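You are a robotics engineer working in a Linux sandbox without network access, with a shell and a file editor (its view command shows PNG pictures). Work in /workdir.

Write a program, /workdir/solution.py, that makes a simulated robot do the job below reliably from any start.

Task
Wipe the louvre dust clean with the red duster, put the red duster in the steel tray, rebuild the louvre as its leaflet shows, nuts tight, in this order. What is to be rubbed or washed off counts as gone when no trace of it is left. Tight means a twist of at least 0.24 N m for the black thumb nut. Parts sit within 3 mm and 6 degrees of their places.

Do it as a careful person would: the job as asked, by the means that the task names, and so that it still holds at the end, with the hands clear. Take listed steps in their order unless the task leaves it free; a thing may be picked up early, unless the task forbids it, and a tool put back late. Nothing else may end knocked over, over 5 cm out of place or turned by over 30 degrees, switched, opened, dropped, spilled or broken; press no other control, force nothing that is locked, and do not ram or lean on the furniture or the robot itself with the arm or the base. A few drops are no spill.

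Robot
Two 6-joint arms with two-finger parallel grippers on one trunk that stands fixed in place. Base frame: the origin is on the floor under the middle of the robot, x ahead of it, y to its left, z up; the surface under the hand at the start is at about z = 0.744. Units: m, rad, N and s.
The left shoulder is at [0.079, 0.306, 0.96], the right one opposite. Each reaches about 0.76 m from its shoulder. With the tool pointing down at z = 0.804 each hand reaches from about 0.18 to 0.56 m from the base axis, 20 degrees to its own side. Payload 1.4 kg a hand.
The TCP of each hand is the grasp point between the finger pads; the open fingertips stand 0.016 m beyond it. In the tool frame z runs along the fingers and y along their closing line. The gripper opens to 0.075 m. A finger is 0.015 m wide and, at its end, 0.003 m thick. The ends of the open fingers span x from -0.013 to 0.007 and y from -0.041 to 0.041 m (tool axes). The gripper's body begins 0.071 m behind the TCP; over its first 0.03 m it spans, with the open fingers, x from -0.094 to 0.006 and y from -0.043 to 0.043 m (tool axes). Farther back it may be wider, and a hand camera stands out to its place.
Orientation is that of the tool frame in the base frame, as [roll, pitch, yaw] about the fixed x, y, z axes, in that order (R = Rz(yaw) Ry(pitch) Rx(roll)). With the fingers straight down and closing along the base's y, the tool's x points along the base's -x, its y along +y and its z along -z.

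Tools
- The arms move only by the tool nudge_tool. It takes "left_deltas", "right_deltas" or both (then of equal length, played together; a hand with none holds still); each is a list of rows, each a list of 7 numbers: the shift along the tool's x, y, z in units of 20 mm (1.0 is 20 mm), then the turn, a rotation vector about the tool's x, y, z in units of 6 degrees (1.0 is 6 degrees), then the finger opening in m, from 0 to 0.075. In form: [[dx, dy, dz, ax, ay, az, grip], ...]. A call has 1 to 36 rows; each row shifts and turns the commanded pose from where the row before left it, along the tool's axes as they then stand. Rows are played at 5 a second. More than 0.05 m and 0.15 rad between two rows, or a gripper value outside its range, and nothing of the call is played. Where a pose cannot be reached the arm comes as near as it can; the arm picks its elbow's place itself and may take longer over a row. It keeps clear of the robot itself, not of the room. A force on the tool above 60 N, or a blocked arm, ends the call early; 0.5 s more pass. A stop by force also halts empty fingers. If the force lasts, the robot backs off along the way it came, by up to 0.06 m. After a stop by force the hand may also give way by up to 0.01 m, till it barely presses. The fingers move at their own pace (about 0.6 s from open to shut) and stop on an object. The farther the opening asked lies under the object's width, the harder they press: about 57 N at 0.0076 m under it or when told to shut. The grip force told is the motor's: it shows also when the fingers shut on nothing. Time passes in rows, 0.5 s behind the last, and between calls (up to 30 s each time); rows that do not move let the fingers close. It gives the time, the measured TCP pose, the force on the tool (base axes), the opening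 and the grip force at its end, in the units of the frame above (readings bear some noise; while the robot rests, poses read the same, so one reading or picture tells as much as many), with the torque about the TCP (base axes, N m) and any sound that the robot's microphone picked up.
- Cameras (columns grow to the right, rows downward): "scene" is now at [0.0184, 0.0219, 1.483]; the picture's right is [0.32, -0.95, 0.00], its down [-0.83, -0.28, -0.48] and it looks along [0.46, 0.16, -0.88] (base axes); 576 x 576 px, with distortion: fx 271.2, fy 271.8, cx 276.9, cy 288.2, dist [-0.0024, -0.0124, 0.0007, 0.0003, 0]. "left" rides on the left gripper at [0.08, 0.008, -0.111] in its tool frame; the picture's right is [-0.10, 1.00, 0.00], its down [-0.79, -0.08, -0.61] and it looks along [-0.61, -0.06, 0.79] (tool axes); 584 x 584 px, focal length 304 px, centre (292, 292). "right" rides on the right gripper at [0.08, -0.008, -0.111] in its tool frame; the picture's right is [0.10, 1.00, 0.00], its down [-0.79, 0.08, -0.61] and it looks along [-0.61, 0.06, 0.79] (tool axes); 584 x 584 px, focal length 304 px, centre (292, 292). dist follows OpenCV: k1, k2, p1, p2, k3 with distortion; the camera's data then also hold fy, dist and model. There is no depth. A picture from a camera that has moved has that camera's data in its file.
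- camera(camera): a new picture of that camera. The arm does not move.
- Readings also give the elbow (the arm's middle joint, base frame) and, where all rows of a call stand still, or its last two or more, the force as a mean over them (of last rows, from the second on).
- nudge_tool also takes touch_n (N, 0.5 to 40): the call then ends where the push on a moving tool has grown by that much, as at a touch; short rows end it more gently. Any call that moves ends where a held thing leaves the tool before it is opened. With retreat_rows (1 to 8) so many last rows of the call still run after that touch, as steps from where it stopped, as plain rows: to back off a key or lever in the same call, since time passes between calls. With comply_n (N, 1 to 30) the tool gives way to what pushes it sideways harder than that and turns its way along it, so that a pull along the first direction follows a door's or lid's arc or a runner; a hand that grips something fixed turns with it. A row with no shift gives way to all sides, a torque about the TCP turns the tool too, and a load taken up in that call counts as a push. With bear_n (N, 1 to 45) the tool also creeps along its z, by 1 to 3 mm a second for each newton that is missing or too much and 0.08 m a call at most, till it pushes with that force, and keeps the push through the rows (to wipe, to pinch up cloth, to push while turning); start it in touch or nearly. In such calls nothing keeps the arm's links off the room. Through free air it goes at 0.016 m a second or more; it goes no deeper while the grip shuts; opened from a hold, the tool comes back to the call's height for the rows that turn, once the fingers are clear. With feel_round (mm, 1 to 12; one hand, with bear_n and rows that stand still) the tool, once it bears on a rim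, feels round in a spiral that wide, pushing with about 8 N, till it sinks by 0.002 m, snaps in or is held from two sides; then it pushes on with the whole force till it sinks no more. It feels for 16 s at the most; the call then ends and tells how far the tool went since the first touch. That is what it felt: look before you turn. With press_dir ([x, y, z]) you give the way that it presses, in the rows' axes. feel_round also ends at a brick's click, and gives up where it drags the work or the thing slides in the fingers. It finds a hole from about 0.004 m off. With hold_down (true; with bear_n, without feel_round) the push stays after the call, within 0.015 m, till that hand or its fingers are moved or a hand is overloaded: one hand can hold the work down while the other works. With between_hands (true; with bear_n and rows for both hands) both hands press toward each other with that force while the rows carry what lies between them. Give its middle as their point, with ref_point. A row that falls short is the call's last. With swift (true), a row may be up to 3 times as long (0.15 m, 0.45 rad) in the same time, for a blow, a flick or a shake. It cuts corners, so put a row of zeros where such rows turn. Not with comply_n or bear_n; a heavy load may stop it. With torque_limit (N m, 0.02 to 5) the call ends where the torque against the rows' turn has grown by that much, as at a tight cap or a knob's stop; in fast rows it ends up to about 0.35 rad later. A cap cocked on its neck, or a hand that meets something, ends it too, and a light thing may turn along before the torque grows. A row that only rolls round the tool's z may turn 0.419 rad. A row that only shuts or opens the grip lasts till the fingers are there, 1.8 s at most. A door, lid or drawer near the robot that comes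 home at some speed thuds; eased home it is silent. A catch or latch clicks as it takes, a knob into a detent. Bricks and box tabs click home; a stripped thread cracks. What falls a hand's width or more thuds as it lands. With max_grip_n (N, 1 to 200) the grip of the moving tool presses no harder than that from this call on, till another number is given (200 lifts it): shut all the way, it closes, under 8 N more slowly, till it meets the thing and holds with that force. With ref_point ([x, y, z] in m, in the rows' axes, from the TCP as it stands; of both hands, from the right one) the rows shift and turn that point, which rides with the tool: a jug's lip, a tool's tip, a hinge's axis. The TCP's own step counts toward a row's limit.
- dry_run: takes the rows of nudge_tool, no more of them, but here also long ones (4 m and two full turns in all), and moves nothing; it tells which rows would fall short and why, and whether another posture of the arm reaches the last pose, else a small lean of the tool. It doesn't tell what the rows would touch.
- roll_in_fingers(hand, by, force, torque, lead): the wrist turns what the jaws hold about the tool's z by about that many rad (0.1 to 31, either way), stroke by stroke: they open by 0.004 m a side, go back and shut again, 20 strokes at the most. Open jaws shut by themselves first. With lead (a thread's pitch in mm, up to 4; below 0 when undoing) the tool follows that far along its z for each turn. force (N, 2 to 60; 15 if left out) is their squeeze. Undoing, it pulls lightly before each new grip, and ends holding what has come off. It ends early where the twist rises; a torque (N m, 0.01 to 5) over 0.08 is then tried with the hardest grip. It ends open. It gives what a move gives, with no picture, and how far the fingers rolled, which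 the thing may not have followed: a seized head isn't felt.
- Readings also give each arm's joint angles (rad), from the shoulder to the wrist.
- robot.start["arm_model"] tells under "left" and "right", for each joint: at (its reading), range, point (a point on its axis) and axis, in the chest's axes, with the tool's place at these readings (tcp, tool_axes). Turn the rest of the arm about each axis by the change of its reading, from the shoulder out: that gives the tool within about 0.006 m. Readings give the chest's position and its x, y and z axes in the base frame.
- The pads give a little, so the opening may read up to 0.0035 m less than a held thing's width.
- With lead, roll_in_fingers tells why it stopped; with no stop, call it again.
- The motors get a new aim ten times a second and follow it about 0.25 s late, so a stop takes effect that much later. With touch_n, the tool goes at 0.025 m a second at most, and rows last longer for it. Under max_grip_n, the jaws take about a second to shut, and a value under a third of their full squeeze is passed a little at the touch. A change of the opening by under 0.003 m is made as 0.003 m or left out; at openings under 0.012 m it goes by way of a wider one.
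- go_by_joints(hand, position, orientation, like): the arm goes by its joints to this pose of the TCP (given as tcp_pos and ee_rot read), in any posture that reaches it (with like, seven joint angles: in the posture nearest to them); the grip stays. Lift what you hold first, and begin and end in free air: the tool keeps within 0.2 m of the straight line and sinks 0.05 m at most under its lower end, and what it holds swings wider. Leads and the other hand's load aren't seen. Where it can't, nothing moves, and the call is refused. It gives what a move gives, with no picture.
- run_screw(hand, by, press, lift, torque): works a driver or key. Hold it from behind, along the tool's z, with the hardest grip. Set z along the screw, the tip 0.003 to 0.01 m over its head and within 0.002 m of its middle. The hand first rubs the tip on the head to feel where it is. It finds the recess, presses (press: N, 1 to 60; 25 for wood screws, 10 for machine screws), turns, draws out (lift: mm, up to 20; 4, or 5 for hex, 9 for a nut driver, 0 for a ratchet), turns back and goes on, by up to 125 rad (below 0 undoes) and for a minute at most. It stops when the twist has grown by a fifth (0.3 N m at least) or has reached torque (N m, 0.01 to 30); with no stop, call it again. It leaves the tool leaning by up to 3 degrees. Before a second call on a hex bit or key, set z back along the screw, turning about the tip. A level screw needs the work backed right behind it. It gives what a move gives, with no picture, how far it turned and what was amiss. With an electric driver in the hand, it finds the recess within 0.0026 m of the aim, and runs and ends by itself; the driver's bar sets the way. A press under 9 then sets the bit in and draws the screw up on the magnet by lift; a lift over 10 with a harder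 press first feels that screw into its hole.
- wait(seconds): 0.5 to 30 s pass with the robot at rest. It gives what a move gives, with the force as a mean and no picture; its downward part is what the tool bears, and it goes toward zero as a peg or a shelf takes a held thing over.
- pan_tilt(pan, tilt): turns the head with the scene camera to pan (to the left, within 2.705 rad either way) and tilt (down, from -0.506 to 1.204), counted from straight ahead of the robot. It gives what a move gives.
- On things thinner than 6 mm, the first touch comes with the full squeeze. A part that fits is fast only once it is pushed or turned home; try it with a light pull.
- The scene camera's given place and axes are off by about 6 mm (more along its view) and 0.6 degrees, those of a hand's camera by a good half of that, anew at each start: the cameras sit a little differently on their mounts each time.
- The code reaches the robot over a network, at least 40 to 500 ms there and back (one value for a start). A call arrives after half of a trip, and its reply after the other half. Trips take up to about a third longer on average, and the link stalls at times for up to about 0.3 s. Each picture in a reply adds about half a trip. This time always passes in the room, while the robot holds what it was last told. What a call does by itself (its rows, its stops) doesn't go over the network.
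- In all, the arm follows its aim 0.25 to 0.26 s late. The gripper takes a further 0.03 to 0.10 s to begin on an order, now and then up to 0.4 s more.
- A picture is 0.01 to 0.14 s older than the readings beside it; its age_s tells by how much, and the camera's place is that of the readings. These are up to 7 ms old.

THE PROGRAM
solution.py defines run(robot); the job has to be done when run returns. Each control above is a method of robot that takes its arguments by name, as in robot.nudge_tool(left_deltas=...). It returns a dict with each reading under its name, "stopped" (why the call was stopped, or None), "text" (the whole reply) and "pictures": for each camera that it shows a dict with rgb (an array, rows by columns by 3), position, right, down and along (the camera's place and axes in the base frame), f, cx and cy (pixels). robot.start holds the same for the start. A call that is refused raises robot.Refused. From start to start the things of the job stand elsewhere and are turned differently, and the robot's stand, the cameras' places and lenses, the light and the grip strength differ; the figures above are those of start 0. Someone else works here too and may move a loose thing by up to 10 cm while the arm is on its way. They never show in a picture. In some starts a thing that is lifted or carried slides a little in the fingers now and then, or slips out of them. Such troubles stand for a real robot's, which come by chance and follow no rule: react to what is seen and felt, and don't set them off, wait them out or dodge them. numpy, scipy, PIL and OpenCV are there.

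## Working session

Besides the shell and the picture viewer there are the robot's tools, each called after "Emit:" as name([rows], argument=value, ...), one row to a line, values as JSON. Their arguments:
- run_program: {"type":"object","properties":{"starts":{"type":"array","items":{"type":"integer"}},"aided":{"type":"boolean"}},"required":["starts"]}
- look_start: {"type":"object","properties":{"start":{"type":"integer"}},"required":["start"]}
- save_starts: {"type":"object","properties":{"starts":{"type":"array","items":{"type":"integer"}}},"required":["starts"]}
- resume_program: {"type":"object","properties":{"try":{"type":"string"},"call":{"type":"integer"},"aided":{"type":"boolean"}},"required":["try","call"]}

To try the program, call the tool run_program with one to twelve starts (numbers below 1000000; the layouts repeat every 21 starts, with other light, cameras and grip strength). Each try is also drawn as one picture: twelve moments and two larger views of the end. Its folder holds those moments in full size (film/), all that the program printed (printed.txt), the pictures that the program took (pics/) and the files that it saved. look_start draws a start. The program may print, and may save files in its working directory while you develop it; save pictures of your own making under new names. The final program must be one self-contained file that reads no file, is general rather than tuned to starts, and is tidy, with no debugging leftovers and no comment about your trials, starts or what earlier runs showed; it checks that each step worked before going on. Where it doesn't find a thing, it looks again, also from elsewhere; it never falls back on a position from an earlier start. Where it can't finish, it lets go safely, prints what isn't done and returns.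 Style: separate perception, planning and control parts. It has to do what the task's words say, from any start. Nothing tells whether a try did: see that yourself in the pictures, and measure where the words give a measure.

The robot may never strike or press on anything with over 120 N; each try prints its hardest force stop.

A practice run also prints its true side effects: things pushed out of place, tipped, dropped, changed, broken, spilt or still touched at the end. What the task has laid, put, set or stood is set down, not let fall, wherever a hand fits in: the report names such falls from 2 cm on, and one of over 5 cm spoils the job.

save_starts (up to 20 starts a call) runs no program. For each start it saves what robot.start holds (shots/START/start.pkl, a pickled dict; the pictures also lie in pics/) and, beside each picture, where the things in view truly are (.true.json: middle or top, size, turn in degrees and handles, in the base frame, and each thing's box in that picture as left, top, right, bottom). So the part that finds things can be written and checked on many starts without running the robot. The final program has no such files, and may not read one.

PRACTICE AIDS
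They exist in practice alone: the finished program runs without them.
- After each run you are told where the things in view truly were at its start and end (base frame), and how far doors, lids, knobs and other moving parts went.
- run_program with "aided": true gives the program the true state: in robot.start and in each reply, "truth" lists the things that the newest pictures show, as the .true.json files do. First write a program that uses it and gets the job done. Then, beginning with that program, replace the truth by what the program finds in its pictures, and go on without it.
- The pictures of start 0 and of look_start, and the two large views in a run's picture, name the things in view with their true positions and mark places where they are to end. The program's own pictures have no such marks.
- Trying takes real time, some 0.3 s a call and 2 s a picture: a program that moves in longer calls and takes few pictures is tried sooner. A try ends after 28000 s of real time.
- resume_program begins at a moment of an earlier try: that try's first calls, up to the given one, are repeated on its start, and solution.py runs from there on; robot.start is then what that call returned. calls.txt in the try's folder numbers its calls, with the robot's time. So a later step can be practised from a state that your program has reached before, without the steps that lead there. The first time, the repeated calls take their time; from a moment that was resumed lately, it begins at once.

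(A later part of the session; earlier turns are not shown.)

```bash
cd /workdir && cat > dev/tr.py <<'EOF'
import sys,glob,collections,numpy as np
T=[]
for d in sorted(glob.glob('/workdir/runs/%s*'%sys.argv[1])):
    for l in open(d+'/log.txt'):
        if 'TRIAL' in l: t=eval(l.split('TRIAL ')[1]);t['run']=d.split('start')[-1];t['n']=l.split(']')[0][1:];T.append(t)
C=collections.defaultdict(list)
for t in T: C[t['part'],t['v']].append(t['v']=='direct' or t['z']-t['z3']>2.2)
for k in sorted(C): print(k,sum(C[k]),'/',len(C[k]))
for t in T:
    if t['run'] in sys.argv[2:]: print(t['run'],t['n'],t['part'][-3:],t['v'],t.get('lever'),*(str(t.get(k,'')).replace(',','') for k in('off','k1','k2','k3')))
EOF
python dev/tr.py 021 8; ./sm 021
```

```text
('thumb nut', 'direct') 58 / 58
('thumb nut', 'feel') 5 / 12
('thumb nut', 'in') 11 / 18
('thumb nut', 'r1') 6 / 13
('thumb nut', 'r2.5') 7 / 13
('thumb nut', 'r2.5s') 14 / 16
('thumb nut', 'r4') 13 / 14
('trim strip', 'direct') 85 / 85
('trim strip', 'feel') 7 / 10
('trim strip', 'in') 8 / 10
('trim strip', 'r1') 5 / 9
('trim strip', 'r2.5') 6 / 8
('trim strip', 'r2.5s') 9 / 11
('trim strip', 'r4') 8 / 11
8 38 rip r2.5 74 [1.8 1.0 0.0] [4.0 4.0 18.0] [2.0 0.1 11.4] [0.0 0.5 7.7]
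8 42 rip direct None [1.9 0.2 0.0] [0.3 -0.6 9.9]  
8 46 rip direct None [-0.4 -2.5 0.0] [-0.0 -0.5 11.5]  
8 54 rip direct None [2.0 -1.5 0.0] [0.2 -1.6 9.8]  
8 58 rip direct None [-2.4 -2.0 0.0] [0.0 -0.3 14.1]  
8 65 rip r1 74 [-1.7 2.2 0.0] [0.4 3.0 16.3] [1.9 3.8 16.5] [4.8 4.7 16.9]
8 73 rip direct None [2.1 0.0 0.0] [0.5 -0.0 10.6]  
8 77 rip direct None [1.3 0.8 0.0] [0.3 0.3 9.3]  
8 81 rip direct None [1.5 1.3 0.0] [1.2 -0.6 11.1]  
8 89 rip direct None [-0.8 -1.5 0.0] [0.0 -1.3 13.1]  
8 93 rip direct None [-2.0 0.2 0.0] [0.6 -0.2 12.3]  
8 100 rip r1 74 [-0.9 3.0 0.0] [1.2 2.8 16.6] [3.2 3.3 16.9] [6.5 2.9 16.8]
8 146 rip r2.5s 69 [1.8 0.6 0.0] [2.2 0.6 17.2] [-0.0 -2.9 11.1] [-0.4 -1.3 13.5]
8 153 rip r4 69 [0.1 2.0 0.0] [-0.4 3.0 16.4] [-0.1 -3.5 7.3] [-1.8 -1.2 12.5]
8 157 rip direct None [1.5 1.5 0.0] [-1.5 2.4 14.3]  
8 169 rip feel 69 [-2.2 1.2 0.0] [-1.0 2.4 17.2] [-0.9 -2.9 0.5] [-1.9 -2.6 11.7]
8 176 rip r1 69 [-1.6 0.9 0.0] [-1.4 1.7 17.1] [-0.4 0.0 14.1] [-2.0 -1.2 10.6]
8 180 rip direct None [0.0 1.5 0.0] [-1.7 -0.4 11.0]  
8 191 rip r2.5s 68 [-2.5 1.3 0.0] [-1.4 2.8 18.0] [0.8 -3.2 10.9] [0.4 -2.1 10.1]
8 198 rip r4 68 [1.5 -1.4 0.0] [2.6 -0.9 17.6] [10.9 -1.4 16.7] [10.4 -0.6 16.6]
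8 205 rip in 68 [-0.4 1.4 0.0] [1.2 1.5 16.3] [0.3 -2.9 11.6] [0.3 -2.3 10.6]
8 213 rip direct None [-2.5 -1.5 0.0] [-2.2 -1.1 11.3]  
8 220 rip r1 68 [1.0 -2.7 0.0] [2.9 -0.8 18.1] [0.2 -2.2 16.3] [0.1 -2.0 12.7]
8 227 rip r2.5 68 [-1.6 -0.5 0.0] [0.9 1.1 17.8] [-0.0 -1.7 15.0] [0.0 -2.4 11.4]
8 286 nut direct None [1.7 2.2 0.0] [1.1 0.9 7.3]  
8 293 nut r4 19 [-2.8 -0.8 0.0] [-1.0 -0.8 11.5] [2.1 -2.9 6.2] [2.2 -1.6 7.0]
8 300 nut in 19 [-0.2 -1.6 0.0] [-0.1 -1.0 11.5] [2.0 -2.3 5.4] [1.7 -1.1 5.0]
8 308 nut direct None [1.6 1.0 0.0] [1.4 -0.2 4.8]  
8 312 nut direct None [-1.0 1.3 0.0] [1.6 -0.8 4.7]  
8 316 nut direct None [3.0 -0.2 0.0] [1.8 -1.2 4.8]  
8 324 nut direct None [-3.0 -0.0 0.0] [1.3 -0.6 4.4]  
8 328 nut direct None [1.3 -1.9 0.0] [2.1 -1.9 4.6]  
8 332 nut direct None [2.1 0.1 0.0] [1.9 -0.8 4.9]  
8 340 nut direct None [1.3 -1.5 0.0] [1.6 0.1 4.4]  
8 344 nut direct None [2.0 -2.3 0.0] [2.0 -0.8 4.5]  
8 348 nut direct None [-2.2 0.4 0.0] [1.1 0.2 4.5]  
8 382 nut direct None [1.5 -0.7 0.0] [1.4 -0.1 5.7]  
8 386 nut direct None [1.2 0.9 0.0] [1.3 0.5 5.2]  
8 393 nut r2.5s 19 [2.4 0.9 0.0] [3.3 -0.2 12.5] [0.8 -0.4 5.2] [1.3 -0.1 5.9]
8 401 nut direct None [1.8 0.3 0.0] [1.2 0.1 5.3]  
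8 408 nut in 19 [1.9 0.4 0.0] [-1.1 1.3 12.1] [1.1 -0.1 6.1] [1.4 0.0 6.6]
8 416 nut feel 19 [1.0 1.5 0.0] [-1.0 1.1 12.1] [1.5 1.2 6.0] [1.7 1.8 5.5]
8 427 nut r1 19 [-2.6 -1.8 0.0] [-3.7 -1.3 12.4] [-1.2 -2.0 12.8] [-1.0 -1.7 12.6]
8 434 nut r2.5 19 [-2.0 -2.5 0.0] [-3.8 -1.4 12.4] [-1.7 -4.4 12.4] [-1.9 -5.4 12.3]
8 441 nut r2.5s 19 [0.6 2.7 0.0] [-2.4 4.5 12.3] [0.7 0.2 8.3] [1.4 0.3 6.1]
8 452 nut r4 19 [-1.6 -0.4 0.0] [-2.5 1.0 11.9] [0.5 -4.5 12.0] [0.6 -4.2 11.9]
8 459 nut in 19 [0.6 -1.8 0.0] [2.9 -3.8 12.6] [3.4 -5.2 14.1] [3.2 -5.4 11.8]
8 467 nut feel 19 [0.2 -1.6 0.0] [-1.6 -1.5 11.8] [0.7 -3.3 12.6] [-0.4 -3.2 11.7]
021_start0 parts@0 strip@5 strip@151 <217 ROUTE GAP 2.9> n1@293 n2@403 finish@526 <527 END t 915.8 real 782 left 0> 

021_start1 parts@0 strip@21 strip@130 n1@234 n2@353 finish@460 <461 END t 892.5 real 764 left 0> 

021_start2 parts@0 strip@5 strip@119 <225 !strip nogo> n1@244 n2@352 finish@456 <457 END t 723.2 real 643 left 0> 

021_start7 parts@0 strip@21 strip@142 n1@251 n2@385 finish@514 <515 END t 989.2 real 836 left 0> 

021_start8 parts@0 strip@19 strip@127 <248 !strip nogo> n1@271 n2@366 finish@493 <494 END t 882.7 real 748 left 0> 

021_start9 parts@0 strip@5 <170 !strip nogo> finish@263 <273 SKIPPED far strip> strip@273 <408 !strip nogo> n1@429 n2@555 <676 !nut nogo> finish@696 <697 END t 1446.5 real 1198 left> 
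```

```bash
cd /workdir && cat >> dev/tr.py <<'EOF'
import itertools
for run,g in itertools.groupby(T,key=lambda t:t['run']):
    g=list(g)
    for i in range(0,len(g),12):
        ok=[t.get('k3',t['k1']) for t in g[i:i+12] if t['v']=='direct' or t['z']-t['z3']>2.2];no=[t['k1'][2] for t in g[i:i+12] if t['v']!='direct']
        print(run,g[i]['n'],g[i]['part'][-5:],{t.get('lever') for t in g[i:i+12]}-{None},len(ok),ok and (np.mean(ok,0).round(1),np.std(ok,0).round(1)),'top',no and (np.mean(no).round(1),np.std(no).round(1)),[t['v'] for t in g[i:i+12] if t['v']!='direct' and t['z']-t['z3']<=2.2])
EOF
python dev/tr.py 021 | tail -24 | sed 's/np.float64//g;s/array//g'; ./st 021_start9 130 215 021_start2 205 243 021_start8 228 271| cut -c1-700
```

```text
0 34 strip {72, 70, 71} 10 (([ 0.7,  0.5, 10. ]), ([0.4, 1.2, 1.1])) top ((16.8), (1.0)) ['r1', 'r2.5']
0 169 strip {67, 68} 9 (([-0.8,  0.4, 14.4]), ([3.1, 2. , 4.7])) top ((18.1), (0.1)) ['feel', 'r1', 'r2.5s']
0 311 b nut {20} 11 (([1.5, 0.1, 5.5]), ([0.4, 1. , 0.4])) top ((11.8), (0.2)) ['r1']
0 418 b nut {20} 8 (([1.1, 0.3, 7. ]), ([0.2, 1.1, 0.9])) top ((12.9), (0.2)) ['r2.5', 'in', 'feel', 'in']
1 36 strip {73} 12 (([ 1. ,  0.4, 11.4]), ([0.7, 1.1, 1.6])) top ((17.5), (0.2)) []
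1 145 strip {71} 10 (([-0.9, -2.1, 12.3]), ([1.3, 1.1, 1.1])) top ((19.3), (1.1)) ['r4', 'in']
1 252 b nut {20, 21} 9 (([ 1.3, -1.1,  5.6]), ([0.2, 0.7, 0.7])) top ((11.8), (0.3)) ['feel', 'r1', 'feel']
1 371 b nut {18, 19} 10 (([0.8, 0.1, 5.3]), ([0.4, 0.7, 0.8])) top ((12.5), (0.3)) ['in', 'feel']
2 33 strip {79} 12 (([ 0.5, -0. , 11.1]), ([0.6, 0.9, 1.3])) top ((18.4), (0.0)) []
2 134 strip {72, 74} 12 (([-0.3, -1.3, 11.7]), ([0.8, 2.7, 1.6])) top ((16.9), (0.3)) []
2 262 b nut {20} 10 (([ 1.8, -0.2,  5.7]), ([0.3, 0.6, 0.8])) top ((11.5), (0.3)) ['r1', 'r2.5']
2 370 b nut {20} 9 (([1.5, 0.1, 4.6]), ([0.4, 0.8, 0.5])) top ((11.8), (0.2)) ['in', 'r2.5', 'r2.5s']
7 39 strip {74, 75, 76} 12 (([ 1. , -1. , 11.3]), ([0.4, 0.7, 0.9])) top ((16.5), (0.8)) []
7 161 strip {132} 12 (([ 0.9,  0.9, 12.1]), ([1.5, 1.5, 1.6])) top ((16.4), (0.0)) []
7 269 b nut {20, 21} 10 (([ 2.4, -0.8,  5.7]), ([0.6, 0.5, 0.9])) top ((11.2), (0.4)) ['feel', 'r1']
7 403 b nut {21, 22} 8 (([1.5, 0.9, 5.1]), ([1.4, 3.1, 1.5])) top ((11.4), (0.9)) ['r2.5', 'in', 'r1', 'r2.5']
8 38 strip {74} 10 (([ 0.3, -0.4, 10.9]), ([0.4, 0.6, 1.8])) top ((17.0), (0.7)) ['r1', 'r1']
8 146 strip {68, 69} 11 (([-1. , -1.3, 11.8]), ([1. , 1.3, 1.3])) top ((17.3), (0.6)) ['r4']
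8 286 b nut {19} 12 (([ 1.7, -0.6,  5.1]), ([0.4, 0.8, 0.9])) top ((11.5), (0.0)) []
8 382 b nut {19} 7 (([1.4, 0.4, 5.8]), ([0.1, 0.6, 0.5])) top ((12.2), (0.3)) ['r1', 'r2.5', 'r4', 'in', 'feel']
9 38 strip {72, 57} 7 (([ 4.9, -0.9, 12.2]), ([10.5,  6.2,  2.9])) top ((18.0), (1.2)) ['r4', 'in', 'r2.5', 'r2.5s', 'feel']
9 310 strip {77} 11 (([-0.9, -0.6, 11.1]), ([0.9, 1.1, 0.7])) top ((17.4), (0.4)) ['feel']
9 447 b nut {20} 10 (([1.9, 0.5, 5. ]), ([0.3, 0.5, 0.6])) top ((11.2), (0.8)) ['in', 'feel']
9 574 b nut {20, 21} 10 (([2.3, 0.4, 5.2]), ([0.3, 0.6, 0.9])) top ((11.6), (0.2)) ['r1', 'r2.5s']
== 021_start9 poise [0.3 -2.3 -3.1 -11.8] |-1.9 -2.9 -0.7 TRIAL {'part': 'trim strip' 'v': 'direct' 'off': [1.1 2.1 0] 'k1': [-1.5 -0.3 13.1]} |-2.3 -2 -10.5 poise [0.4 -4.3 -3 -12.1] |-3.1 -2.7 -0.9 TRIAL {'part': 'trim strip' 'v': 'direct' 'off': [2.3 0.8 0] 'k1': [-1.7 -1.4 13.1]} |-1.6 -2.2 -11.9 
 144 57/172 [-1.2 0.2 0] T[86 -1.2 21] 7 mine [85 -6.4 30.6 -90.3] poise [1 2.9 -3.7 -2.3] |1.8 -5.1 4.8 |4.2 -6 5.1 |4.3 -5.9 5.2 |5.4 -6.2 5.6 |0.7 -4.3 -0.5 |1 -4.4 1.4 |0.1 -5.4 -1.3 caught False !s not go into its seat |3.8 -3.5 2.8 
 175 60/177 [-0.8 -0.1 -0.1] T[83.6 -4.9 26] 5 mine [82.8 -7.9 34.1 -89.6] poise [0.9 2.4 -3.2 -5.8] |2.1 -4 5.4 |3.2 -5.5 5.8 |3 -6 5.5 |3.7 -6.2 5.5 |-1.9 -4.7 -0.5 |-2.5 -5 1 |1.5 -5.2 -1.1 caught False !s not go into its seat |2.2 -3.4 2 
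 206 74/174 [1.1 -0.1 0.7] T[86.2 0.8 20] 6 mine [85 -1.9 28.7 -90.2]
== 021_start2 poise [-0.1 -0.4 -0.7 -0.2] |-0.1 0.2 0 TRIAL {'part': 'trim strip' 'v': 'direct' 'off': [0.5 -1.9 0] 'k1': [0.5 -1.6 12.3]} |-0.9 -0.4 -0.6 
 211 89/98 [0 0.4 -1.1] T[-87.3 1 27] 3 mine [-86.7 -0.4 33.3 -89.8] poise [0 0.2 0.5 -0.8] |1.4 0.4 5.4 |3.6 1.4 5 |4.4 1.5 5 |4.1 0.7 4.8 |-1.3 -0.3 -0.3 |4.4 0.2 -0.5 |-1.1 0.9 -0.3 caught False !s not go into its seat |-0.8 -0.6 -1.1 
 230 89/99 [-0.3 0.2 -0.7] T[-88.3 0.8 29] 3 mine [-87 -1 35.8 -89.8] poise [0.1 -0.2 0.2 -0.6] |-0.8 -0.4 -0 |0.4 0.4 5.3 swung True fit 90/103/220 [0 -0.4 -0.1 0.7 -0.2 0.4] seen [-0.5 -1.6]
== 021_start8 |0.2 0.3 -1.8 
 232 112/145 [-0.4 0 -1] T[-87.9 3.9 29] 3 mine [-86.8 -0.1 34.7 -90] poise [-0.1 -0.3 -0.1 -0] |1.8 1.3 6.5 |3 2.4 6.1 |4 1.8 6.1 |3.3 2.2 5.6 |-2 0.3 0.2 |4.1 0.9 -0.6 |-1 0.2 -0.2 caught False !s not go into its seat |-0.4 1.5 -1.7 
 253 107/142 [-0.7 0.1 -1.2] T[-89.6 2.5 29] 3 mine [-88.2 -1 34.6 -89.8] poise [-0.1 0.1 -0.1 -0.4] |-0.9 -0.5 0.5 |0.7 -0.9 7.9 swung True fit 102/175/220 [0 -0.5 0 -0.3 -0.6 0.7] seen [0.3 0.9] seen [-0.6 -1.9] sits True T[-87.5 1.9 3] 0
```

```bash
cd /workdir; cat >> dev/tr.py <<'EOF'
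for part in {t['part'] for t in T}:
    print(part,np.mean([t['off'] for t in T if t['part']==part and t['v']=='direct'],0).round(2),np.mean([t['off'] for t in T if t['part']==part and t['v']!='direct'],0).round(2))
EOF
python dev/tr.py 021 | tail -2; sed -n 1,3p runs/021_start8/calls.txt | cut -c1-600
```

```text
thumb nut [1.27 0.19 0.  ] [-0.16  0.07  0.  ]
trim strip [ 0.18 -0.11  0.  ] [-0.1   0.52  0.  ]
1 2.7 s pan_tilt
2 7.5 s nudge_tool
3 11.5 s nudge_tool
```

```bash
cd /workdir && grep -h "held" runs/021_start{8,2,0}/log.txt | awk -F'[][]' '$2>280' | sed 's/  */ /g' | cut -c1-150 | awk 'NR%3==0'; n=$(grep held runs/021_start8/log.txt | awk -F'[][]' '$2>280{print $2}' | sed -n '1p;6p' | paste -sd,); echo $n; ./sp 021_start8 $n 2 5 200,180,360,340
```

```text
[321] held fit 16/25/44 [ 0. -0. 0. -0.2 0.1 0. ] ['true', ([-29.5, -26.7, -30.0], 0)] mine [ 87.3 148.4 18.5 14.9]
[379] held fit 26/26/44 [-0. 0. 0. 0.4 0. -0.2] ['true', ([85.7, -146.7, 36.0], 0)] mine [ 86.9 -148.1 35.9 -15.1]
[421] held fit 25/26/44 [-0. 0. -0. 0.2 0. -0.1] ['true', ([85.5, -145.7, 37.0], 0)] mine [ 86.1 -147.7 36.6 -15.2]
[283] held fit 30/32/44 [-0. -0.1 -0. -0.1 -0. 0.1] ['true', ([113.5, 505.1, -30.0], 0)] mine [ 85.8 147. 35.6 15.1]
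[340] held fit 18/32/44 [-0. -0.1 0. -0.9 -0. 0.1] ['true', ([113.5, 505.1, -30.0], 0)] mine [ 87.6 148.2 18.9 15. ]
[387] held fit 28/28/44 [ 0. -0.2 0. 0.5 -0. 0.3] ['true', ([113.5, 505.1, -30.0], 0)] mine [ 86.2 -147.5 35.8 -30.1]
[444] held fit 15/28/44 [ 0. -0.1 0. -0.4 -0. 0. ] ['true', ([113.5, 505.1, -30.0], 0)] mine [ 87.9 -148.4 18.7 -30.1]
[353] held fit 21/24/44 [ 0. -0. -0. 0. 0. 0.1] ['true', ([24.5, 79.9, -30.0], 0)] mine [ 86.6 148.8 36.5 15.3]
[415] held fit 28/29/44 [ 0. 0.1 0. 0.1 0. -0.4] ['true', ([86.7, -144.8, 38.0], 0)] mine [ 87. -146.6 38.6 -29.8]
[483] held fit 30/30/44 [ 0. -0. -0. 0.1 -0. 0. ] ['true', ([85.9, -146.9, 39.0], 0)] mine [ 87.3 -148.5 39.9 -29.9]
283,379
```

View /workdir/v/a.png

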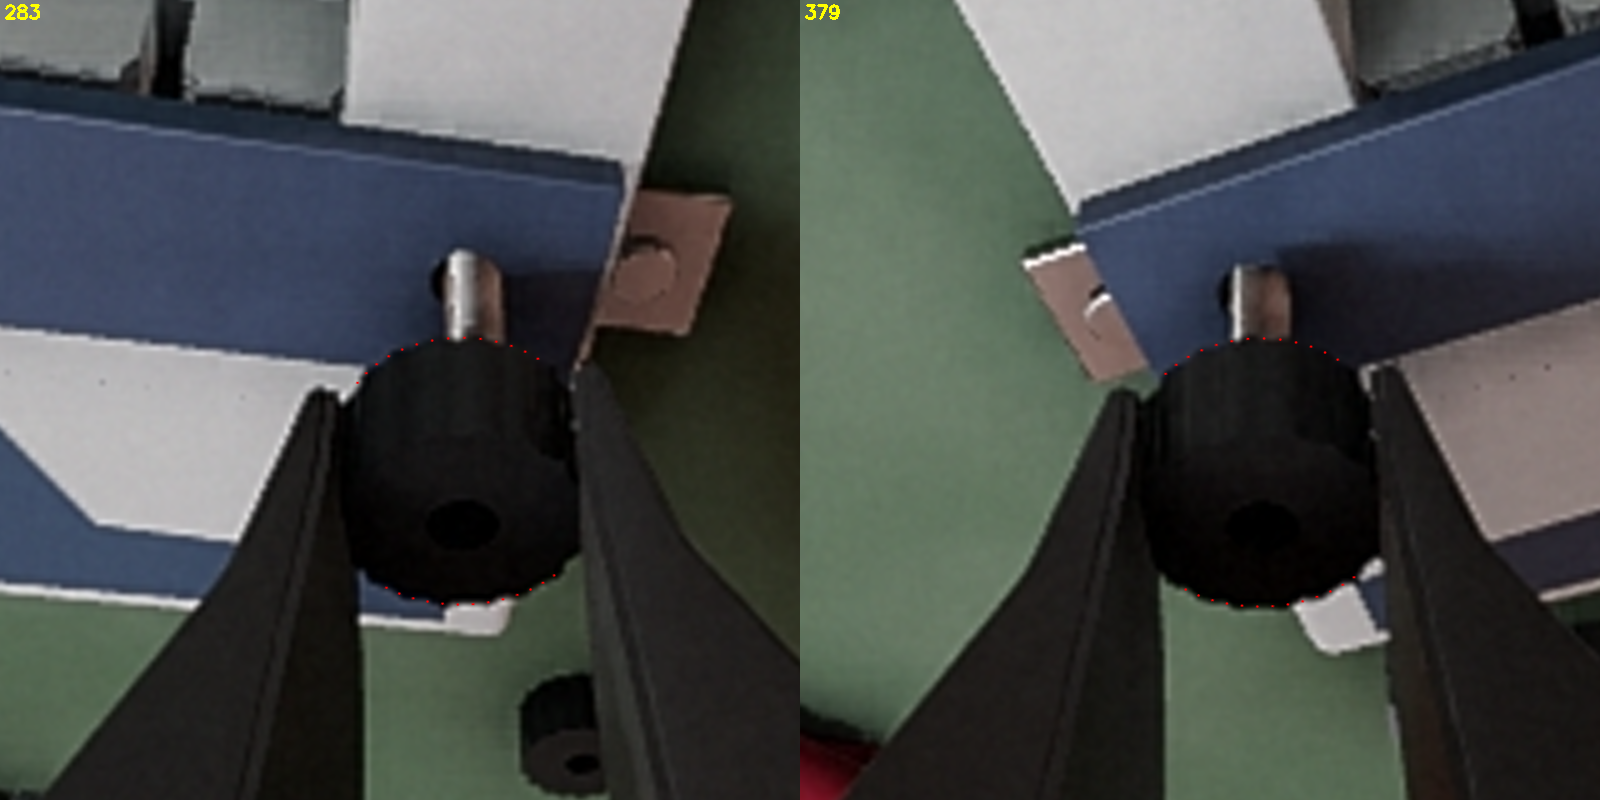

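```bash
cd /workdir && grep -H "LOST" runs/0{17,18,19,20,21}*/log.txt | sed 's/runs.//;s/.log.txt//;s/  */ /g' | cut -c1-90; grep -H "STOPPED" runs/0{17,18,19,20,21}*/log.txt | grep -v swift | sed 's/runs.//;s/.log.txt//;s/  */ /g' | cut -c1-140|head -20; grep -h "TEXT" runs/020*/log.txt | sed 's/^[^ ]* //' | cut -c1-60 | sort | uniq -c | sort -rn | head
```

```text
020_start13:[327] LOST trim strip 0.0 [ 42. 447. 34.]
020_start2:[332] LOST tie bar 0.0 [181. -4. 71.]
020_start4:[397] LOST trim strip 0.0 [84. 1. 61.]
020_start13:[327] STOPPED nudge_tool stopped in row 7 (left hand): the held thing left the tool; the commanded pose is now the measured one 
020_start2:[332] STOPPED nudge_tool stopped in row 3 (left hand): the held thing left the tool; the commanded pose is now the measured one {
020_start4:[397] STOPPED nudge_tool stopped in row 7 (right hand): the held thing left the tool; the commanded pose is now the measured one 
020_start4:[607] STOPPED nudge_tool stopped in row 1 (left hand): the held thing left the tool; the commanded pose is now the measured one {
021_start2:[376] STOPPED nudge_tool stopped in row 3 (left hand): it sank and bears again, or is held from two sides; the commanded pose is 
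021_start7:[179] STOPPED nudge_tool stopped in row 3 (left hand): it sank and bears again, or is held from two sides; the commanded pose is 
021_start8:[167] STOPPED nudge_tool stopped in row 3 (left hand): it sank and bears again, or is held from two sides; the commanded pose is 
021_start8:[414] STOPPED nudge_tool stopped in row 3 (left hand): it sank and bears again, or is held from two sides; the commanded pose is 
021_start9:[115] STOPPED nudge_tool stopped in row 3 (left hand): it sank and bears again, or is held from two sides; the commanded pose is 
021_start9:[620] STOPPED nudge_tool stopped in row 3 (left hand): it sank and bears again, or is held from two sides; the commanded pose is 
```

```bash
cd /workdir && ./lg 020_start2 318 345 | cut -c1-200; ./lg 020_start4 385 400 | cut -c1-200; ./lg 020_start13 318 330 | cut -c1-200; ./lg 020_start4 596 610 | cut -c1-200; for s in 1 2 3 4 5 6 7 8 9 10 12 13; do echo -n "$s: "; grep -c "grasp" runs/020_start$s/log.txt; done | paste -sd' '
```

```text
320  seen [0 2]
323  seen [-0.2 -1.6]
323 sits True ['true' ([1.1 -111.5 -14.0] 0)]
323 == fitting the tie bar t 512.3 real 888
326 stock bar(224-16) [1 1 2 0 1 4]
326 grasp left 1.18 [191.7 51.1 -15.3] yaw -64.2 tilt 20.0 roll 0.0 -> [0 74.2 12.1] yaw -90.0 tilt 20.0 roll 0.0 |[-0.3 1.8 -1.7] 0.3
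330 fingers 0.0091 51.5
332 STOPPED nudge_tool stopped in row 3 (left hand): the held thing left the tool; the commanded pose is now the measured one {}
332  LOST tie bar 0.0 [181 -4 71]
332 TROUBLE the left arm stopped: stopped in row 3 (left hand): the held thing left the tool; the commanded pose is now the measured one
333 fingers 0.012 0.1
335 stock bar(26310) [1 1 2 0 1 4]
338 stock bar(26110) [1 1 2 0 1 4]
338 grasp left 3.42 [236.2 77.8 -13.7] yaw -72.5 tilt 9.5 roll 18.0 -> [-3.3 72.4 14.1] yaw -90.0 tilt 9.5 roll 18.0 |[-1.1 1.3 0.6] 1.0
342  MOVED bar [262 22] by [-2 -1 1] 100
342 fingers 0.0158 52.2
342 TROUBLE the fingers did not get the tie bar
343 fingers 0.0278 0.0 |[-0.2 0.2 -0.2] -0.9

385  SLID strip [1 -2 4] tilt 0 h 6 |[1.2 -1.7 4.1] 3.6
391 grasp right 2.91 [-45.3 -76.5 17] yaw 89.9 tilt 10.0 roll -5.0 -> [86.1 -74.4 17] yaw 90.0 tilt 10.0 roll -5.0 |[0.3 -0.1 -0.3] 0.9
395 fingers 0.0281 51.8
397 STOPPED nudge_tool stopped in row 7 (right hand): the held thing left the tool; the commanded pose is now the measured one {}
397  LOST trim strip 0.0 [84 1 61]
397 TROUBLE the right arm stopped: stopped in row 7 (right hand): the held thing left the tool; the commanded pose is now the measured one
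398 fingers 0.0119 0.1

321 stock strip(40447) strip(45386) [1 1 2 0 0 4]
321 grasp left 1.85 [-34.7 441.4 -4.3] yaw 3.9 tilt 14.9 roll 5.0 -> [86.1 75.3 16.5] yaw -90.0 tilt 14.9 roll 5.0 |[-3.2 0 -2.2] 1.0 |[-2.2 -0.1 -1.9] -1.2
326 fingers 0.0281 50.8
327  MOVED strip [44 445] by [-2 2 -0] 0
327 STOPPED nudge_tool stopped in row 7 (left hand): the held thing left the tool; the commanded pose is now the measured one {}
327  LOST trim strip 0.0 [42 447 34]
327 TROUBLE the left arm stopped: stopped in row 7 (left hand): the held thing left the tool; the commanded pose is now the measured one
328 fingers 0.0122 0.0 |[-0.5 0.9 1.2] -1.1

596  MOVED strip [50 -14] by [1 -6 -0] 0
596  MOVED strip [81 8] by [2 -1 -0] 0
597  MOVED strip [51 -19] by [0 -5 -0] 0
600  MOVED strip [51 -25] by [-1 -2 0] 0
607 STOPPED nudge_tool stopped in row 1 (left hand): the held thing left the tool; the commanded pose is now the measured one {}
607 TROUBLE the left arm stopped: stopped in row 1 (left hand): the held thing left the tool; the commanded pose is now the measured one |[2.3 -1.1 -1.4] -1.2
1: 18 2: 19 3: 18 4: 18 5: 17 6: 18 7: 12 8: 18 9: 20 10: 17 12: 22 13: 14
```

```bash
cd /workdir && grep -n "pic" runs/020_start8/log.txt | awk -F'[][]' '$2>=360 && $2<=368{print $2}' | paste -sd,; cd dev; cat > t15.py <<'EOF'
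from dv import *
out=[]
for run,ns in (('020_start2',(335,338)),('020_start8',(366,)),('020_start4',range(398,404))):
    d=data(run)
    for r in [r for r in d['pics'] if r['n'] in ns][:1 if run=='020_start4' else 2]:
        p=getpic(run,r);o=canvas(p)
        if r['cam']=='scene':
            x,y=p.project(np.array([[0.08,0,0]]))[0].astype(int);o=cv2.resize(o[y-110:y+110,x-110:x+110],(584,584),interpolation=cv2.INTER_CUBIC)
        out.append(label(o,r['n']))
Image.fromarray(np.vstack([np.hstack(out[:2]),np.hstack(out[2:4])])).save('/workdir/v/a.png')
EOF
python t15.py
```

```text
363,366
```

View /workdir/v/a.png

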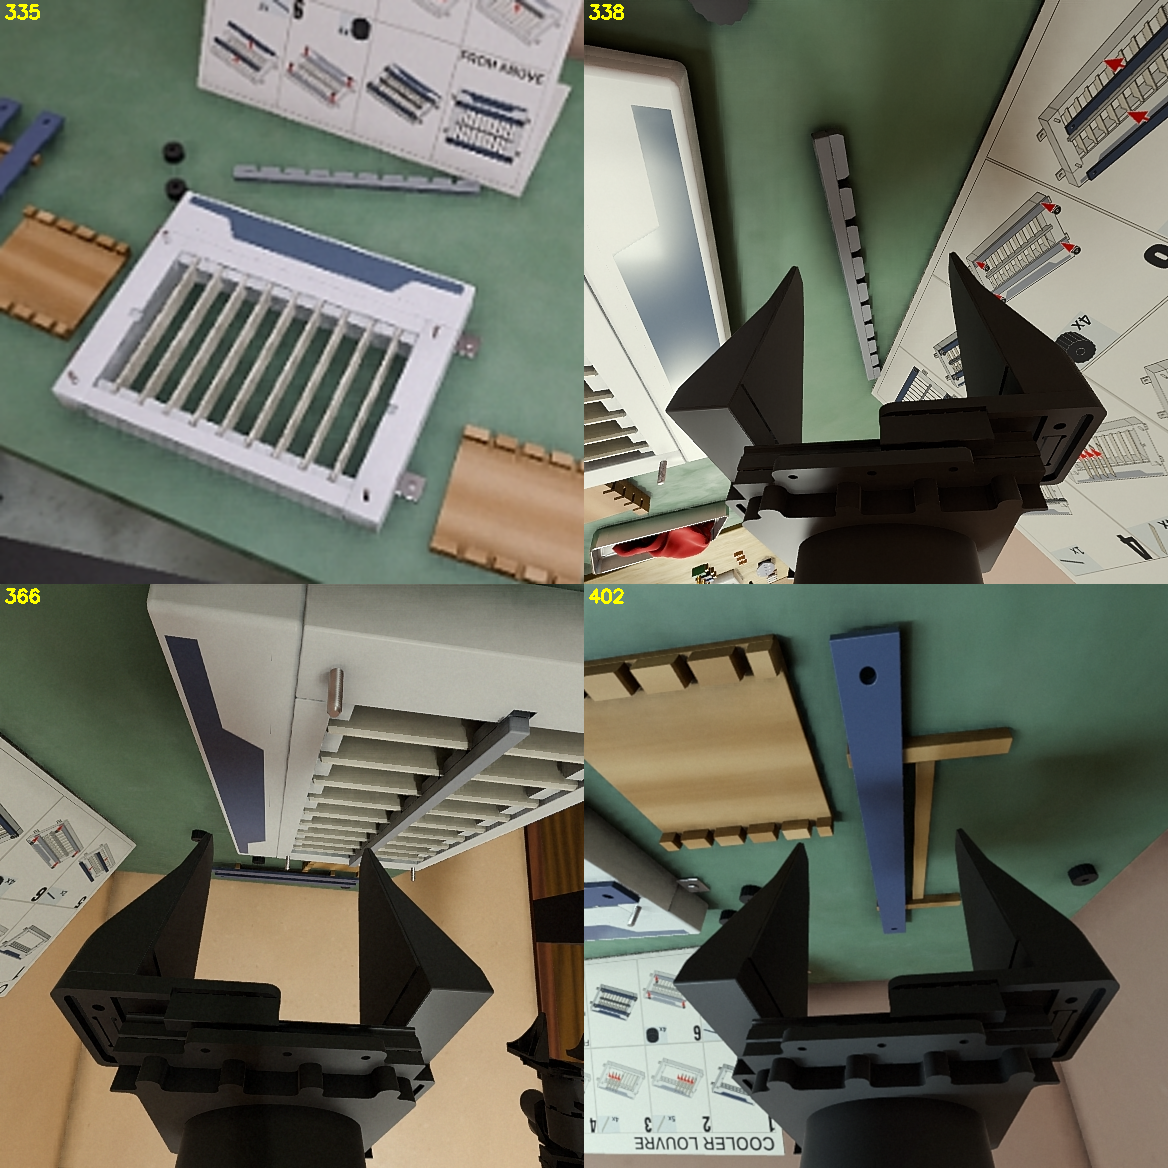

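```bash
cd /workdir && ./st 020_start7 238 300 | cut -c1-210;  ./lg 020_start7 238 246 pic| cut -c1-150; ./sm 020_start3; cat dev/sp.py
```

```text
== 020_start7 seen [0.1 1.4] sits True T[1.1 0.9 0] 0 
241 left 1.83 [16.2 473.1 -2.4] yaw -1.9 tilt 5 roll 5  |-1.8 -0.9 -0.9 fingers 0.0278 56.8 
 250 49/82 [-0.2 0.4 -0.4] T[86.9 30.3 28] 0 mine [87.4 -10.7 33.1 -89.8] poise [-0.1 -2.3 0.6 -1.2] |-1.6 1.3 6.9 |-0.8 1.2 5.8 |-0.6 -0.6 4.3 |1.9 -3.5 4.3 |-1.7 -0.8 -0.6 |-0.1 -0.7 0.1 |-2 -0.3 -0.7 caught 
 276 34/76 [-1.3 0.2 -0.3] T[86.7 42.6 24] 6 mine [86.1 -15.2 31.6 -90] poise [0.1 -0.3 0.3 -1.6] |0.2 -0.5 4.4 |1.4 -2.8 4.5 |2.9 -4.3 4.4 |2.3 -5.1 4.3 |-0.8 -1 -0.5 |1 -0.8 -0.3 |-0.9 0.4 -0.4 caught False !
 296 32/75 [-1.3 0.2 -0.3] T[85.7 42.9 25] 6 mine [85.9 -14 32.2 -90]

238 pic left [-98.8 62.3 74.5] yaw -90.0 tilt 8.5 roll 0.2 frame (375 378) rest [0.04 -0.02 -0.07 0.26 0.17 0.11]
238  seen [0.1 1.4]
238 sits True ['true' ([1.1 0.9 0.0] 0)]
238 == fitting the far trim strip t 458.6 real 755
241 pic left [-37.2 470.8 52.5] yaw -2.1 tilt 4.7 roll 4.5 frame (11 13) rest [0.04 -0.02 -0.07 0.26 0.17 0.11]
241 stock strip(90472) [1 1 2 4 0 4]
241 grasp left 1.83 [16.2 473.1 -2.4] yaw -1.9 tilt 5.0 roll 5.0 -> [86 73.5 17.3] yaw -90.0 tilt 5.0 roll 5.0 |[-1.8 -0.9 -0.9] 0.7
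245 fingers 0.0278 56.8
020_start3 parts@0 off@5 tray@39 opening@48 v1@86 v2@110 v3@140 v4@168 v5@194 v6@223 v7@247 v8@273 v9@299 bar@325 strip@378 <418 !strip nogo> strip@476 n1@515 <571 !LEFT TOOL> finish@592 <594 SKIPPED nut 1> n2@594 <642 !LEFT TOOL> <694 !nut has not come down tight> <717 !LEFT TOOL> finish@743 <745 SKIPPED nut 2> n3@745 n4@807 <812 drag left 1.53 [227.4 349.6> <824 drag left 1.61 [227.7 353.3> <833 !nut is not where it was see> <839 drag left 1.65 [233.4 348.3> <848 !nut is not where it was see> <856 drag left 1.81 [231.1 356 -1> <914 !LEFT TOOL> finish@931 <933 END t 2231.8 real 2321 left> 

"""sp.py run n1,n2.. [cols] [scale] [x0,y0,x1,y1] [nofit]: pictures of a run with the part fits drawn."""
from dv import *
run=sys.argv[1]+'*';ns=[int(n) for n in sys.argv[2].split(',')];A=sys.argv[3:]+[None]*4
cols=int(A[0] or 3);sc=float(A[1] or 1);crop=[int(int(x)*sc) for x in (A[2] or '0,0,584,380').split(',')]
P={p.name:p for p in globals().values() if isinstance(p,Part)};ims=[]
for r in data(run)['pics']:
    if r['n'] in ns:
        p=getpic(run,r);o=canvas(p,sc)
        for name,T,m,s in ([] if A[3] else r['fits']):
            W=apply(T,P[name].outline(apply(inv(T),[p.eye])[0])[0]);dots(o,p,W[p.shows(W)],(255,0,0) if m>0.5*s else (255,0,255),sc,10)
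        ims.append(label(o[crop[1]:crop[3],crop[0]:crop[2]].copy(),r['n']))
sheet(ims,'a',cols)
```

```bash
cd /workdir && ./sp 020_start7 241,250,276 3 0.9 80,0,500,420; ./st 020_start3 378 476 | cut -c1-130
```

```text
== 020_start3 seen [0.1 1.4] sits True T[0.3 0 0] 0 
384 left 2.33 [-37.7 388 -6] yaw -7.3 tilt 5 roll 5  |0.3 0.8 1.2 fingers 0.0282 55.6 
 394 53/83 [-0.6 0.1 -0.1] T[85.1 4 30] 1 mine [84.3 -10 31.1 -90] poise [0.1 -2.5 0.5 -4.7] |-0.3 0.4 6.2 |1.9 1.4 6.3 |2 -0.4 6.
 423 59/85 [-1.6 -0.3 0.1] T[85 15.1 28] 2 mine [84.4 5.5 30.5 -90] poise [-0.3 -4.9 0 -4.6] |-1.6 0 6.2 |1.3 1.6 6.2 |2 0.5 6.2 |
 452 69/87 [0.3 -0.1 0.1] T[84.8 11 29] 2 mine [84.7 10.5 32.2 -89.9] poise [0 -3.3 0.8 -5.4] |-0.1 0.6 -2.8 |0.1 0.7 3.4 swung Tr
```

View /workdir/v/a.png

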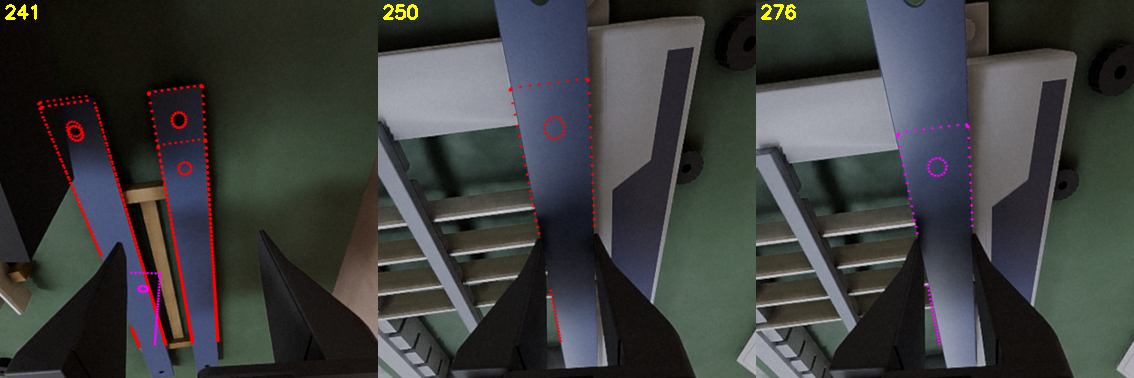

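```bash
cd /workdir && cat dev/ed.py dev/t12.py && cat > /tmp/e.py <<'EOF'
import sys;sys.path.insert(0,'dev')
from ed import *
cut('30','def by_ends(','def spread(','''def by_ends(picture, part, place, tones, reach):
    """Slides a long part along itself to where its ends and holes stand out most. Also tells how much they do, up to 1."""
    shifts = span(reach, 0.4 * MM)
    places = place @ pose(np.outer(shifts, [1, 0, 0]))
    points, tangents = part.outline(apply(inv(place), [picture.eye])[0], ends_only=True)
    world = apply(places, points)
    normals, seen = picture.normals(world, tangents @ place[:3, :3].T), picture.shows(world)
    across = picture.project(world)[:, :, None] + normals[:, :, None] * np.array([1, 2.2, -1, -2.2])[:, None]
    rises = np.mean([np.tanh(picture.read(picture.tone(tone), across) @ [1, 1, -1, -1] / 70) for tone in tones], 0)
    scores = (rises * seen).sum(1) / np.maximum(seen.sum(1), 0.45 * len(points))
    return places[(scores - np.abs(shifts)).argmax()], scores.max()


''')
cut('20','''    def outline(self, eye):
        outlines = [along''','        for hole in self.holes','''    def outline(self, eye, ends_only=False):
        points, tangents = along_edges(self.edges(eye, self.creases and not ends_only), 4 * MM, 6)
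        kept = np.abs(points[:, 0]) >= ends_only * (self.size[0] / 2 - 0.006)
        outlines = [(points[kept], tangents[kept])]
''')
sub('20',('[(87, 148.5), (87, -148.5), (-87, 148.5), (-87, -148.5)]','[(87.5, 148.5), (87.5, -148.5), (-87.5, 148.5), (-87.5, -148.5)]'))
sub('50',('self.part.tones + ["off table"], 0.03)','self.part.tones + ["off table"], self.part.size[0] / 5)'))
open('src/50_finding.py','a').write('''

def held_place(picture, part, place, pads, tones):
    """Where a part is seen in the fingers, in which it may have slid and pivoted about the pads; or None."""
    results = []
    for pitch in (0, 4, -4, 8, -8):
        guess, plainness = pads @ pose(rotation=rot_about(1, pitch * DEG)) @ inv(pads) @ place, 1
        if part is not NUT:
            guess, plainness = by_ends(picture, part, guess, tones, part.size[0] / 7)
        fit = Fit(picture, part, guess, spread((0.3, 1.2 if pitch else 0.7, 0.1), (2.5 if part is NUT else 1, 0.4, 0.7)), tones=tones)
        results.append((fit.share + 0.5 * plainness - 0.02 * abs(pitch), fit))
        if results[0][1].share > 0.8 or part is NUT:
            break
    fit = max(results, key=lambda result: result[0])[1]
    return fit.place if fit.share > 0.5 else None
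''')
EOF
python /tmp/e.py; cd dev; cat > t16.py <<'EOF'
from dv import *
import re
P={p.name:p for p in (VANE,BAR,STRIP,NUT)};res={}
for dname in sorted(glob.glob('/workdir/runs/020_*'))+['/workdir/runs/021_start9']:
    run=dname.split('/')[-1];pics={r['n']:r for r in data(run)['pics']}
    for l in open(dname+'/log.txt'):
        m=re.match(r"\[(\d+)\] held fit (\d+)/(\d+)/\d+ \[(.*?)\] \['true', \((\[.*?\]), (\d+)",l)
        if not m: continue
        r=pics[int(m[1])];name,T,a,b=r['fits'][-1];part=P[name];true=np.array(eval(m[5]))
        if part is NUT: continue
        T0=T@inv(twist(np.array(m[4].split(),float)/([57.3]*3+[1000]*3)));p=getpic(run,r)
        c=lambda T:place_of(T@pose([0,0,-part.size[2]/2]))*1000
        if norm(c(T)-true)>70: continue
        N=held_place(p,part,T0@pose([np.random.uniform(-1,1)*part.size[0]/30,0,0]),r['tool']@pose(Grip.PAD),SEATS[part].tones)
        e=lambda T:np.r_[(c(T)-true)@T[:3,:3],abs(np.arcsin(T[2,0])/DEG)-int(m[6])].round(1)
        if N is not None: res.setdefault(name,[]).append(np.r_[e(T),e(N)])
        if N is None or abs(e(N)[0])>3.5 and abs(e(N)[1])<9 or abs(e(N)[3])>2.5: print(run[3:],m[1],name[-4:],e(T),N is not None and e(N))
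for k,v in res.items(): print(k,len(v),np.median(v,0),np.percentile(np.abs(v),90,axis=0))
EOF
python t16.py | tail -45
```

```text
def sub(f,*pairs):
    import glob
    f=glob.glob('/workdir/src/%s*'%f)[0] if f[0].isdigit() else '/workdir/'+f
    s=open(f).read()
    for a,b in pairs:
        assert a in s,(f,a);s=s.replace(a,b)
    open(f,'w').write(s)
def cut(f,a,b,new):
    import glob
    f=glob.glob('/workdir/src/%s*'%f)[0] if f[0].isdigit() else '/workdir/'+f
    s=open(f).read();i=s.index(a);j=s.index(b,i+1) if b else len(s);open(f,'w').write(s[:i]+new+s[j:])
"""t12.py run n,n part : rerun the search for a part on a run's pictures"""
from dv import *
import lib
_b=lib.by_ends
def be(*a,**k):
    r=_b(*a,**k);print(' ends',(place_of(r[0])[:2]*1000).round(),round(r[1],2),end='');return r
lib.by_ends=be
A=sys.argv;ims=[];sc=1.3
for run,ns in zip(A[2::2],A[3::2]):
  for r in data(run)['pics']:
    if r['n'] in eval(f'[{ns}]'):
        p=getpic(run,r);S=SEARCHES[eval(A[1])];t0=time.time();c=place_of(r['tool']) if r['tool'] is not None else np.array([.1,0,0]);R=.16 if r['tool'] is not None else .6
        fs=S.fits(p.without(FRAME_BLOCKS),np.array([c[0]-R,c[0]+R,c[1]-R,c[1]+R]));o=canvas(p,sc)
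        print('\n',r['n'],round(time.time()-t0,1),[((place_of(f.place)*1000).round(1).tolist(),round(np.arcsin(f.place[2,1])/DEG),f.matched,f.seen) for f in fs])
        for f in fs: show_fit(o,f,sc=sc)
        ims.append(label(o[:int(380*sc),int(100*sc):int(480*sc)].copy(),r['n']))
sheet(ims,'a',3)
_start1 435 trip [ 4.1 -2.7  2.1 -0.9] [ 4.1 -2.7  2.1 -0.9]
_start10 118 vane [ 0.5 -1.1  3.1 -4. ] [ 0.5 -1.1  3.1 -3.9]
_start10 422 trip [ 1.6  1.1  6.9 -2.6] [ 1.5  1.2  6.9 -2.6]
_start10 458 trip [ 5.5 -1.6  2.7 -0.4] [ 5.5 -1.6  2.7 -0.4]
_start12 214 vane [ 0.8 -1.   6.3 -4.6] [ 0.8 -1.   6.3 -4.6]
_start12 301 vane [ 4.1 -0.7 13.8 -0.6] [ 4.1 -0.8 13.8 -0.6]
_start12 421 vane [ 3.8 -1.  15.7  0.5] [ 3.8 -1.1 15.7  0.5]
_start12 463 vane [ 3.6 -0.8 15.8 -0.5] [ 3.6 -0.8 15.8 -0.5]
_start12 502 vane [-0.8 -0.6 12.5 -5. ] [-0.8 -0.6 12.5 -5.1]
_start12 546 vane [ 4.2 -0.8 14.9  0.4] [ 4.2 -0.8 15.   0.4]
_start12 588  bar [ 4.2 -0.6  0.6 -0.9] [ 4.2 -0.6  0.5 -0.9]
_start12 627  bar [ 2.2 -0.4  2.7  0.1] [ 3.2 -0.3  7.6  4.5]
_start12 663 trip [ 1.1  1.9  5.8 -0.6] [ 1.7  1.4 11.3  2.6]
_start12 699 trip [ 0.8 -0.1  5.8 -0.5] [13.1 -0.1  5.8 -0.6]
_start13 165 vane [-0.4 -1.7  1.2 -2.7] [-0.5 -1.7  1.3 -2.7]
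_start2 58 vane [ 2.  -1.1  6.3 -7.7] [ 2.  -1.   6.3 -7.7]
_start2 117 vane [ 1.  -1.   3.6 -3.3] [ 1.  -1.   3.7 -3.3]
_start2 182 vane [ 1.8 -0.6  4.6 -4.6] [ 1.8 -0.5  4.6 -4.6]
_start2 425 trip [ 2.1  0.5  2.8 -0.1] [54.3  0.4  3.  -1. ]
_start3 349  bar [12.7  1.1  1.4 -0.4] [32.   1.3  1.1 -0.5]
_start4 262 vane [-0.6 -0.4  1.7  0.5] [-1.3 -0.6 -0.3  4.3]
_start4 287 vane [-4.6 -1.4 17.3 -0.8] [-4.6 -1.4 17.3 -0.8]
_start4 326 vane [ 0.1 -0.4  0.9  0.4] [-1.4 -0.6 -3.3  8.2]
_start6 109 vane [ 0.9 -0.9  1.7 -2.6] [ 1.  -0.9  1.7 -2.6]
_start7 250 trip [41.1  0.3  4.4  1. ] [52.7  0.1  8.2  4.1]
_start7 276 trip [57.8 -0.7  7.7 -5.9] [93.8 -0.7  4.2 -2.2]
_start7 296 trip [56.9  0.1  7.3 -5.9] [95.7  0.1  6.8 -5.8]
_start7 323 trip [58.3 -0.1  6.7 -6. ] False
_start7 347 trip [60.6  1.1  8.6 -6.3] [63.4  1.2  5.4 -2.4]
_start7 369 trip [ 0.2 -1.4  0.6 -9.9] [-7.6 -0.7  2.2 -0.3]
_start8 444 trip [ 3.8 -1.1  1.3 -0.2] [ 3.8 -1.1  1.3 -0.2]
_start9 134 vane [ 0.6 -0.4  3.1 -3. ] [ 0.6 -0.4  3.1 -3. ]
_start9 267 vane [ 0.2  0.3  3.2 -3.9] [ 0.2  0.3  3.3 -3.9]
_start9 30 trip [18.  -0.3  3.3  0.3] [11.9 -0.1  2.8  0.9]
_start9 62 trip [10.4  0.2 13.5 -7.8] [19.2  0.5  2.5  0.3]
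_start9 93 trip [ 1.8 -0.5  6.3 -3.7] [17.8  0.   2.5 -1.8]
_start9 175 trip [ 3.2 -0.9  8.1 -3.4] [ 7.1  0.   3.3 -4.4]
_start9 206 trip [ 2.8 -1.2  8.7 -5.9] [ 6.  -0.1  1.6 -2.8]
_start9 237 trip [ 3.1 -1.5  9.2 -4.2] [13.2 -0.1  1.1 -2.2]
_start9 393 trip [ 0.4 -0.4  6.  -2.6] [-0.2 -0.4  5.9 -2.7]
_start9 413 trip [ 0.7 -0.   5.9 -2.7] [ 0.7 -0.   5.9 -2.7]
vane 110 [ 0.6 -0.8  0.   0.   0.6 -0.8 -0.1  0. ] [1.9  1.4  3.24 2.41 1.81 1.31 3.34 2.61]
tie bar 13 [ 1.1  0.3  0.9 -0.7  1.1  0.4  0.9 -0.7] [3.98 1.1  2.6  0.98 4.   1.26 4.44 1.94]
trim strip 52 [ 1.6  -0.4   3.9  -0.6   1.5  -0.1   2.75 -0.6 ] [17.6   1.39  8.55  5.9  19.06  1.39  6.17  2.69]
```

```bash
cd /workdir && ./st 020_start12 226 262 020_start12 285 305 020_start4 275 290 | cut -c1-260; cd dev; cat > t15.py <<'EOF'
from dv import *
P={p.name:p for p in (VANE,BAR,STRIP,NUT)};ims=[];A=sys.argv;x0,y0,x1,y1=eval(A[1]);sc=float(A[2])
for run,ns in zip(A[4::2],A[5::2]):
    for r in data(run)['pics']:
      if r['n'] in eval(f'[{ns}]'):
        p=getpic(run,r);o=canvas(p,sc)
        for name,T,m,s in r['fits'][-1:]:
            W=apply(T,P[name].outline(apply(inv(T),[p.eye])[0])[0]);dots(o,p,W[p.shows(W)],(255,0,0),sc,10)
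        ims.append(label(o[int(y0*sc):int(y1*sc),int(x0*sc):int(x1*sc)].copy(),r['n']))
sheet(ims,'a',int(A[3]))
EOF
python t15.py 150,0,400,400 1 6 020_start12 292,301,699 020_start2 425 020_start3 349 020_start4 287
```

```text
== 020_start12 seen [0.2 2.4] seen [-0.3 -1.8] sits True T[0.9 0.3 -14] 0 
234 right 0.15 [-60.4 -240.7 -6.5] yaw -3.6 tilt 10 roll 0  |-1.2 -1 -2.2 |-2.8 -1 -2.1 fingers 0.0032 56.6 
 244 26/34 [0.2 -0.1 0] T[19.5 -29.8 25] 1 mine [20.5 -30.2 25.6 -0] poise [0 -1.1 -1.2 -3] |-1.7 -1.7 7.9 |-1 -0.3 8.3 |2.9 1.2 9 |2.2 0 9 |-1.3 -2.6 -1.4
== 020_start12 seen [-0.3 -1] seen [0.3 27.2] sits False T[-0.5 -28 -14] 0 ! seen down in its seat |-0.3 -0.6 -1.4 
292 right 0.11 [-31.1 -28.9 9.5] yaw -0.1 tilt 10 roll 0.7  |-0.6 -1.5 -0.2 fingers 0.0029 57.1 
 301 22/36 [0 -1 -0.2] T[19.9 -27.9 10] 1 mine [23.9 -28.8 23.9 0]
== 020_start4 |-1.1 0.3 -0 
278 right 0.09 [-25.9 -84.9 13.6] yaw -0.1 tilt 5.2 roll 0.2  |-0.2 0.3 -0 fingers 0.0029 52.0 
 287 35/46 [-0.3 -0.3 -0.2] T[11.2 -80.7 10] 1 mine [6.6 -82.2 27.2 0.3]
```

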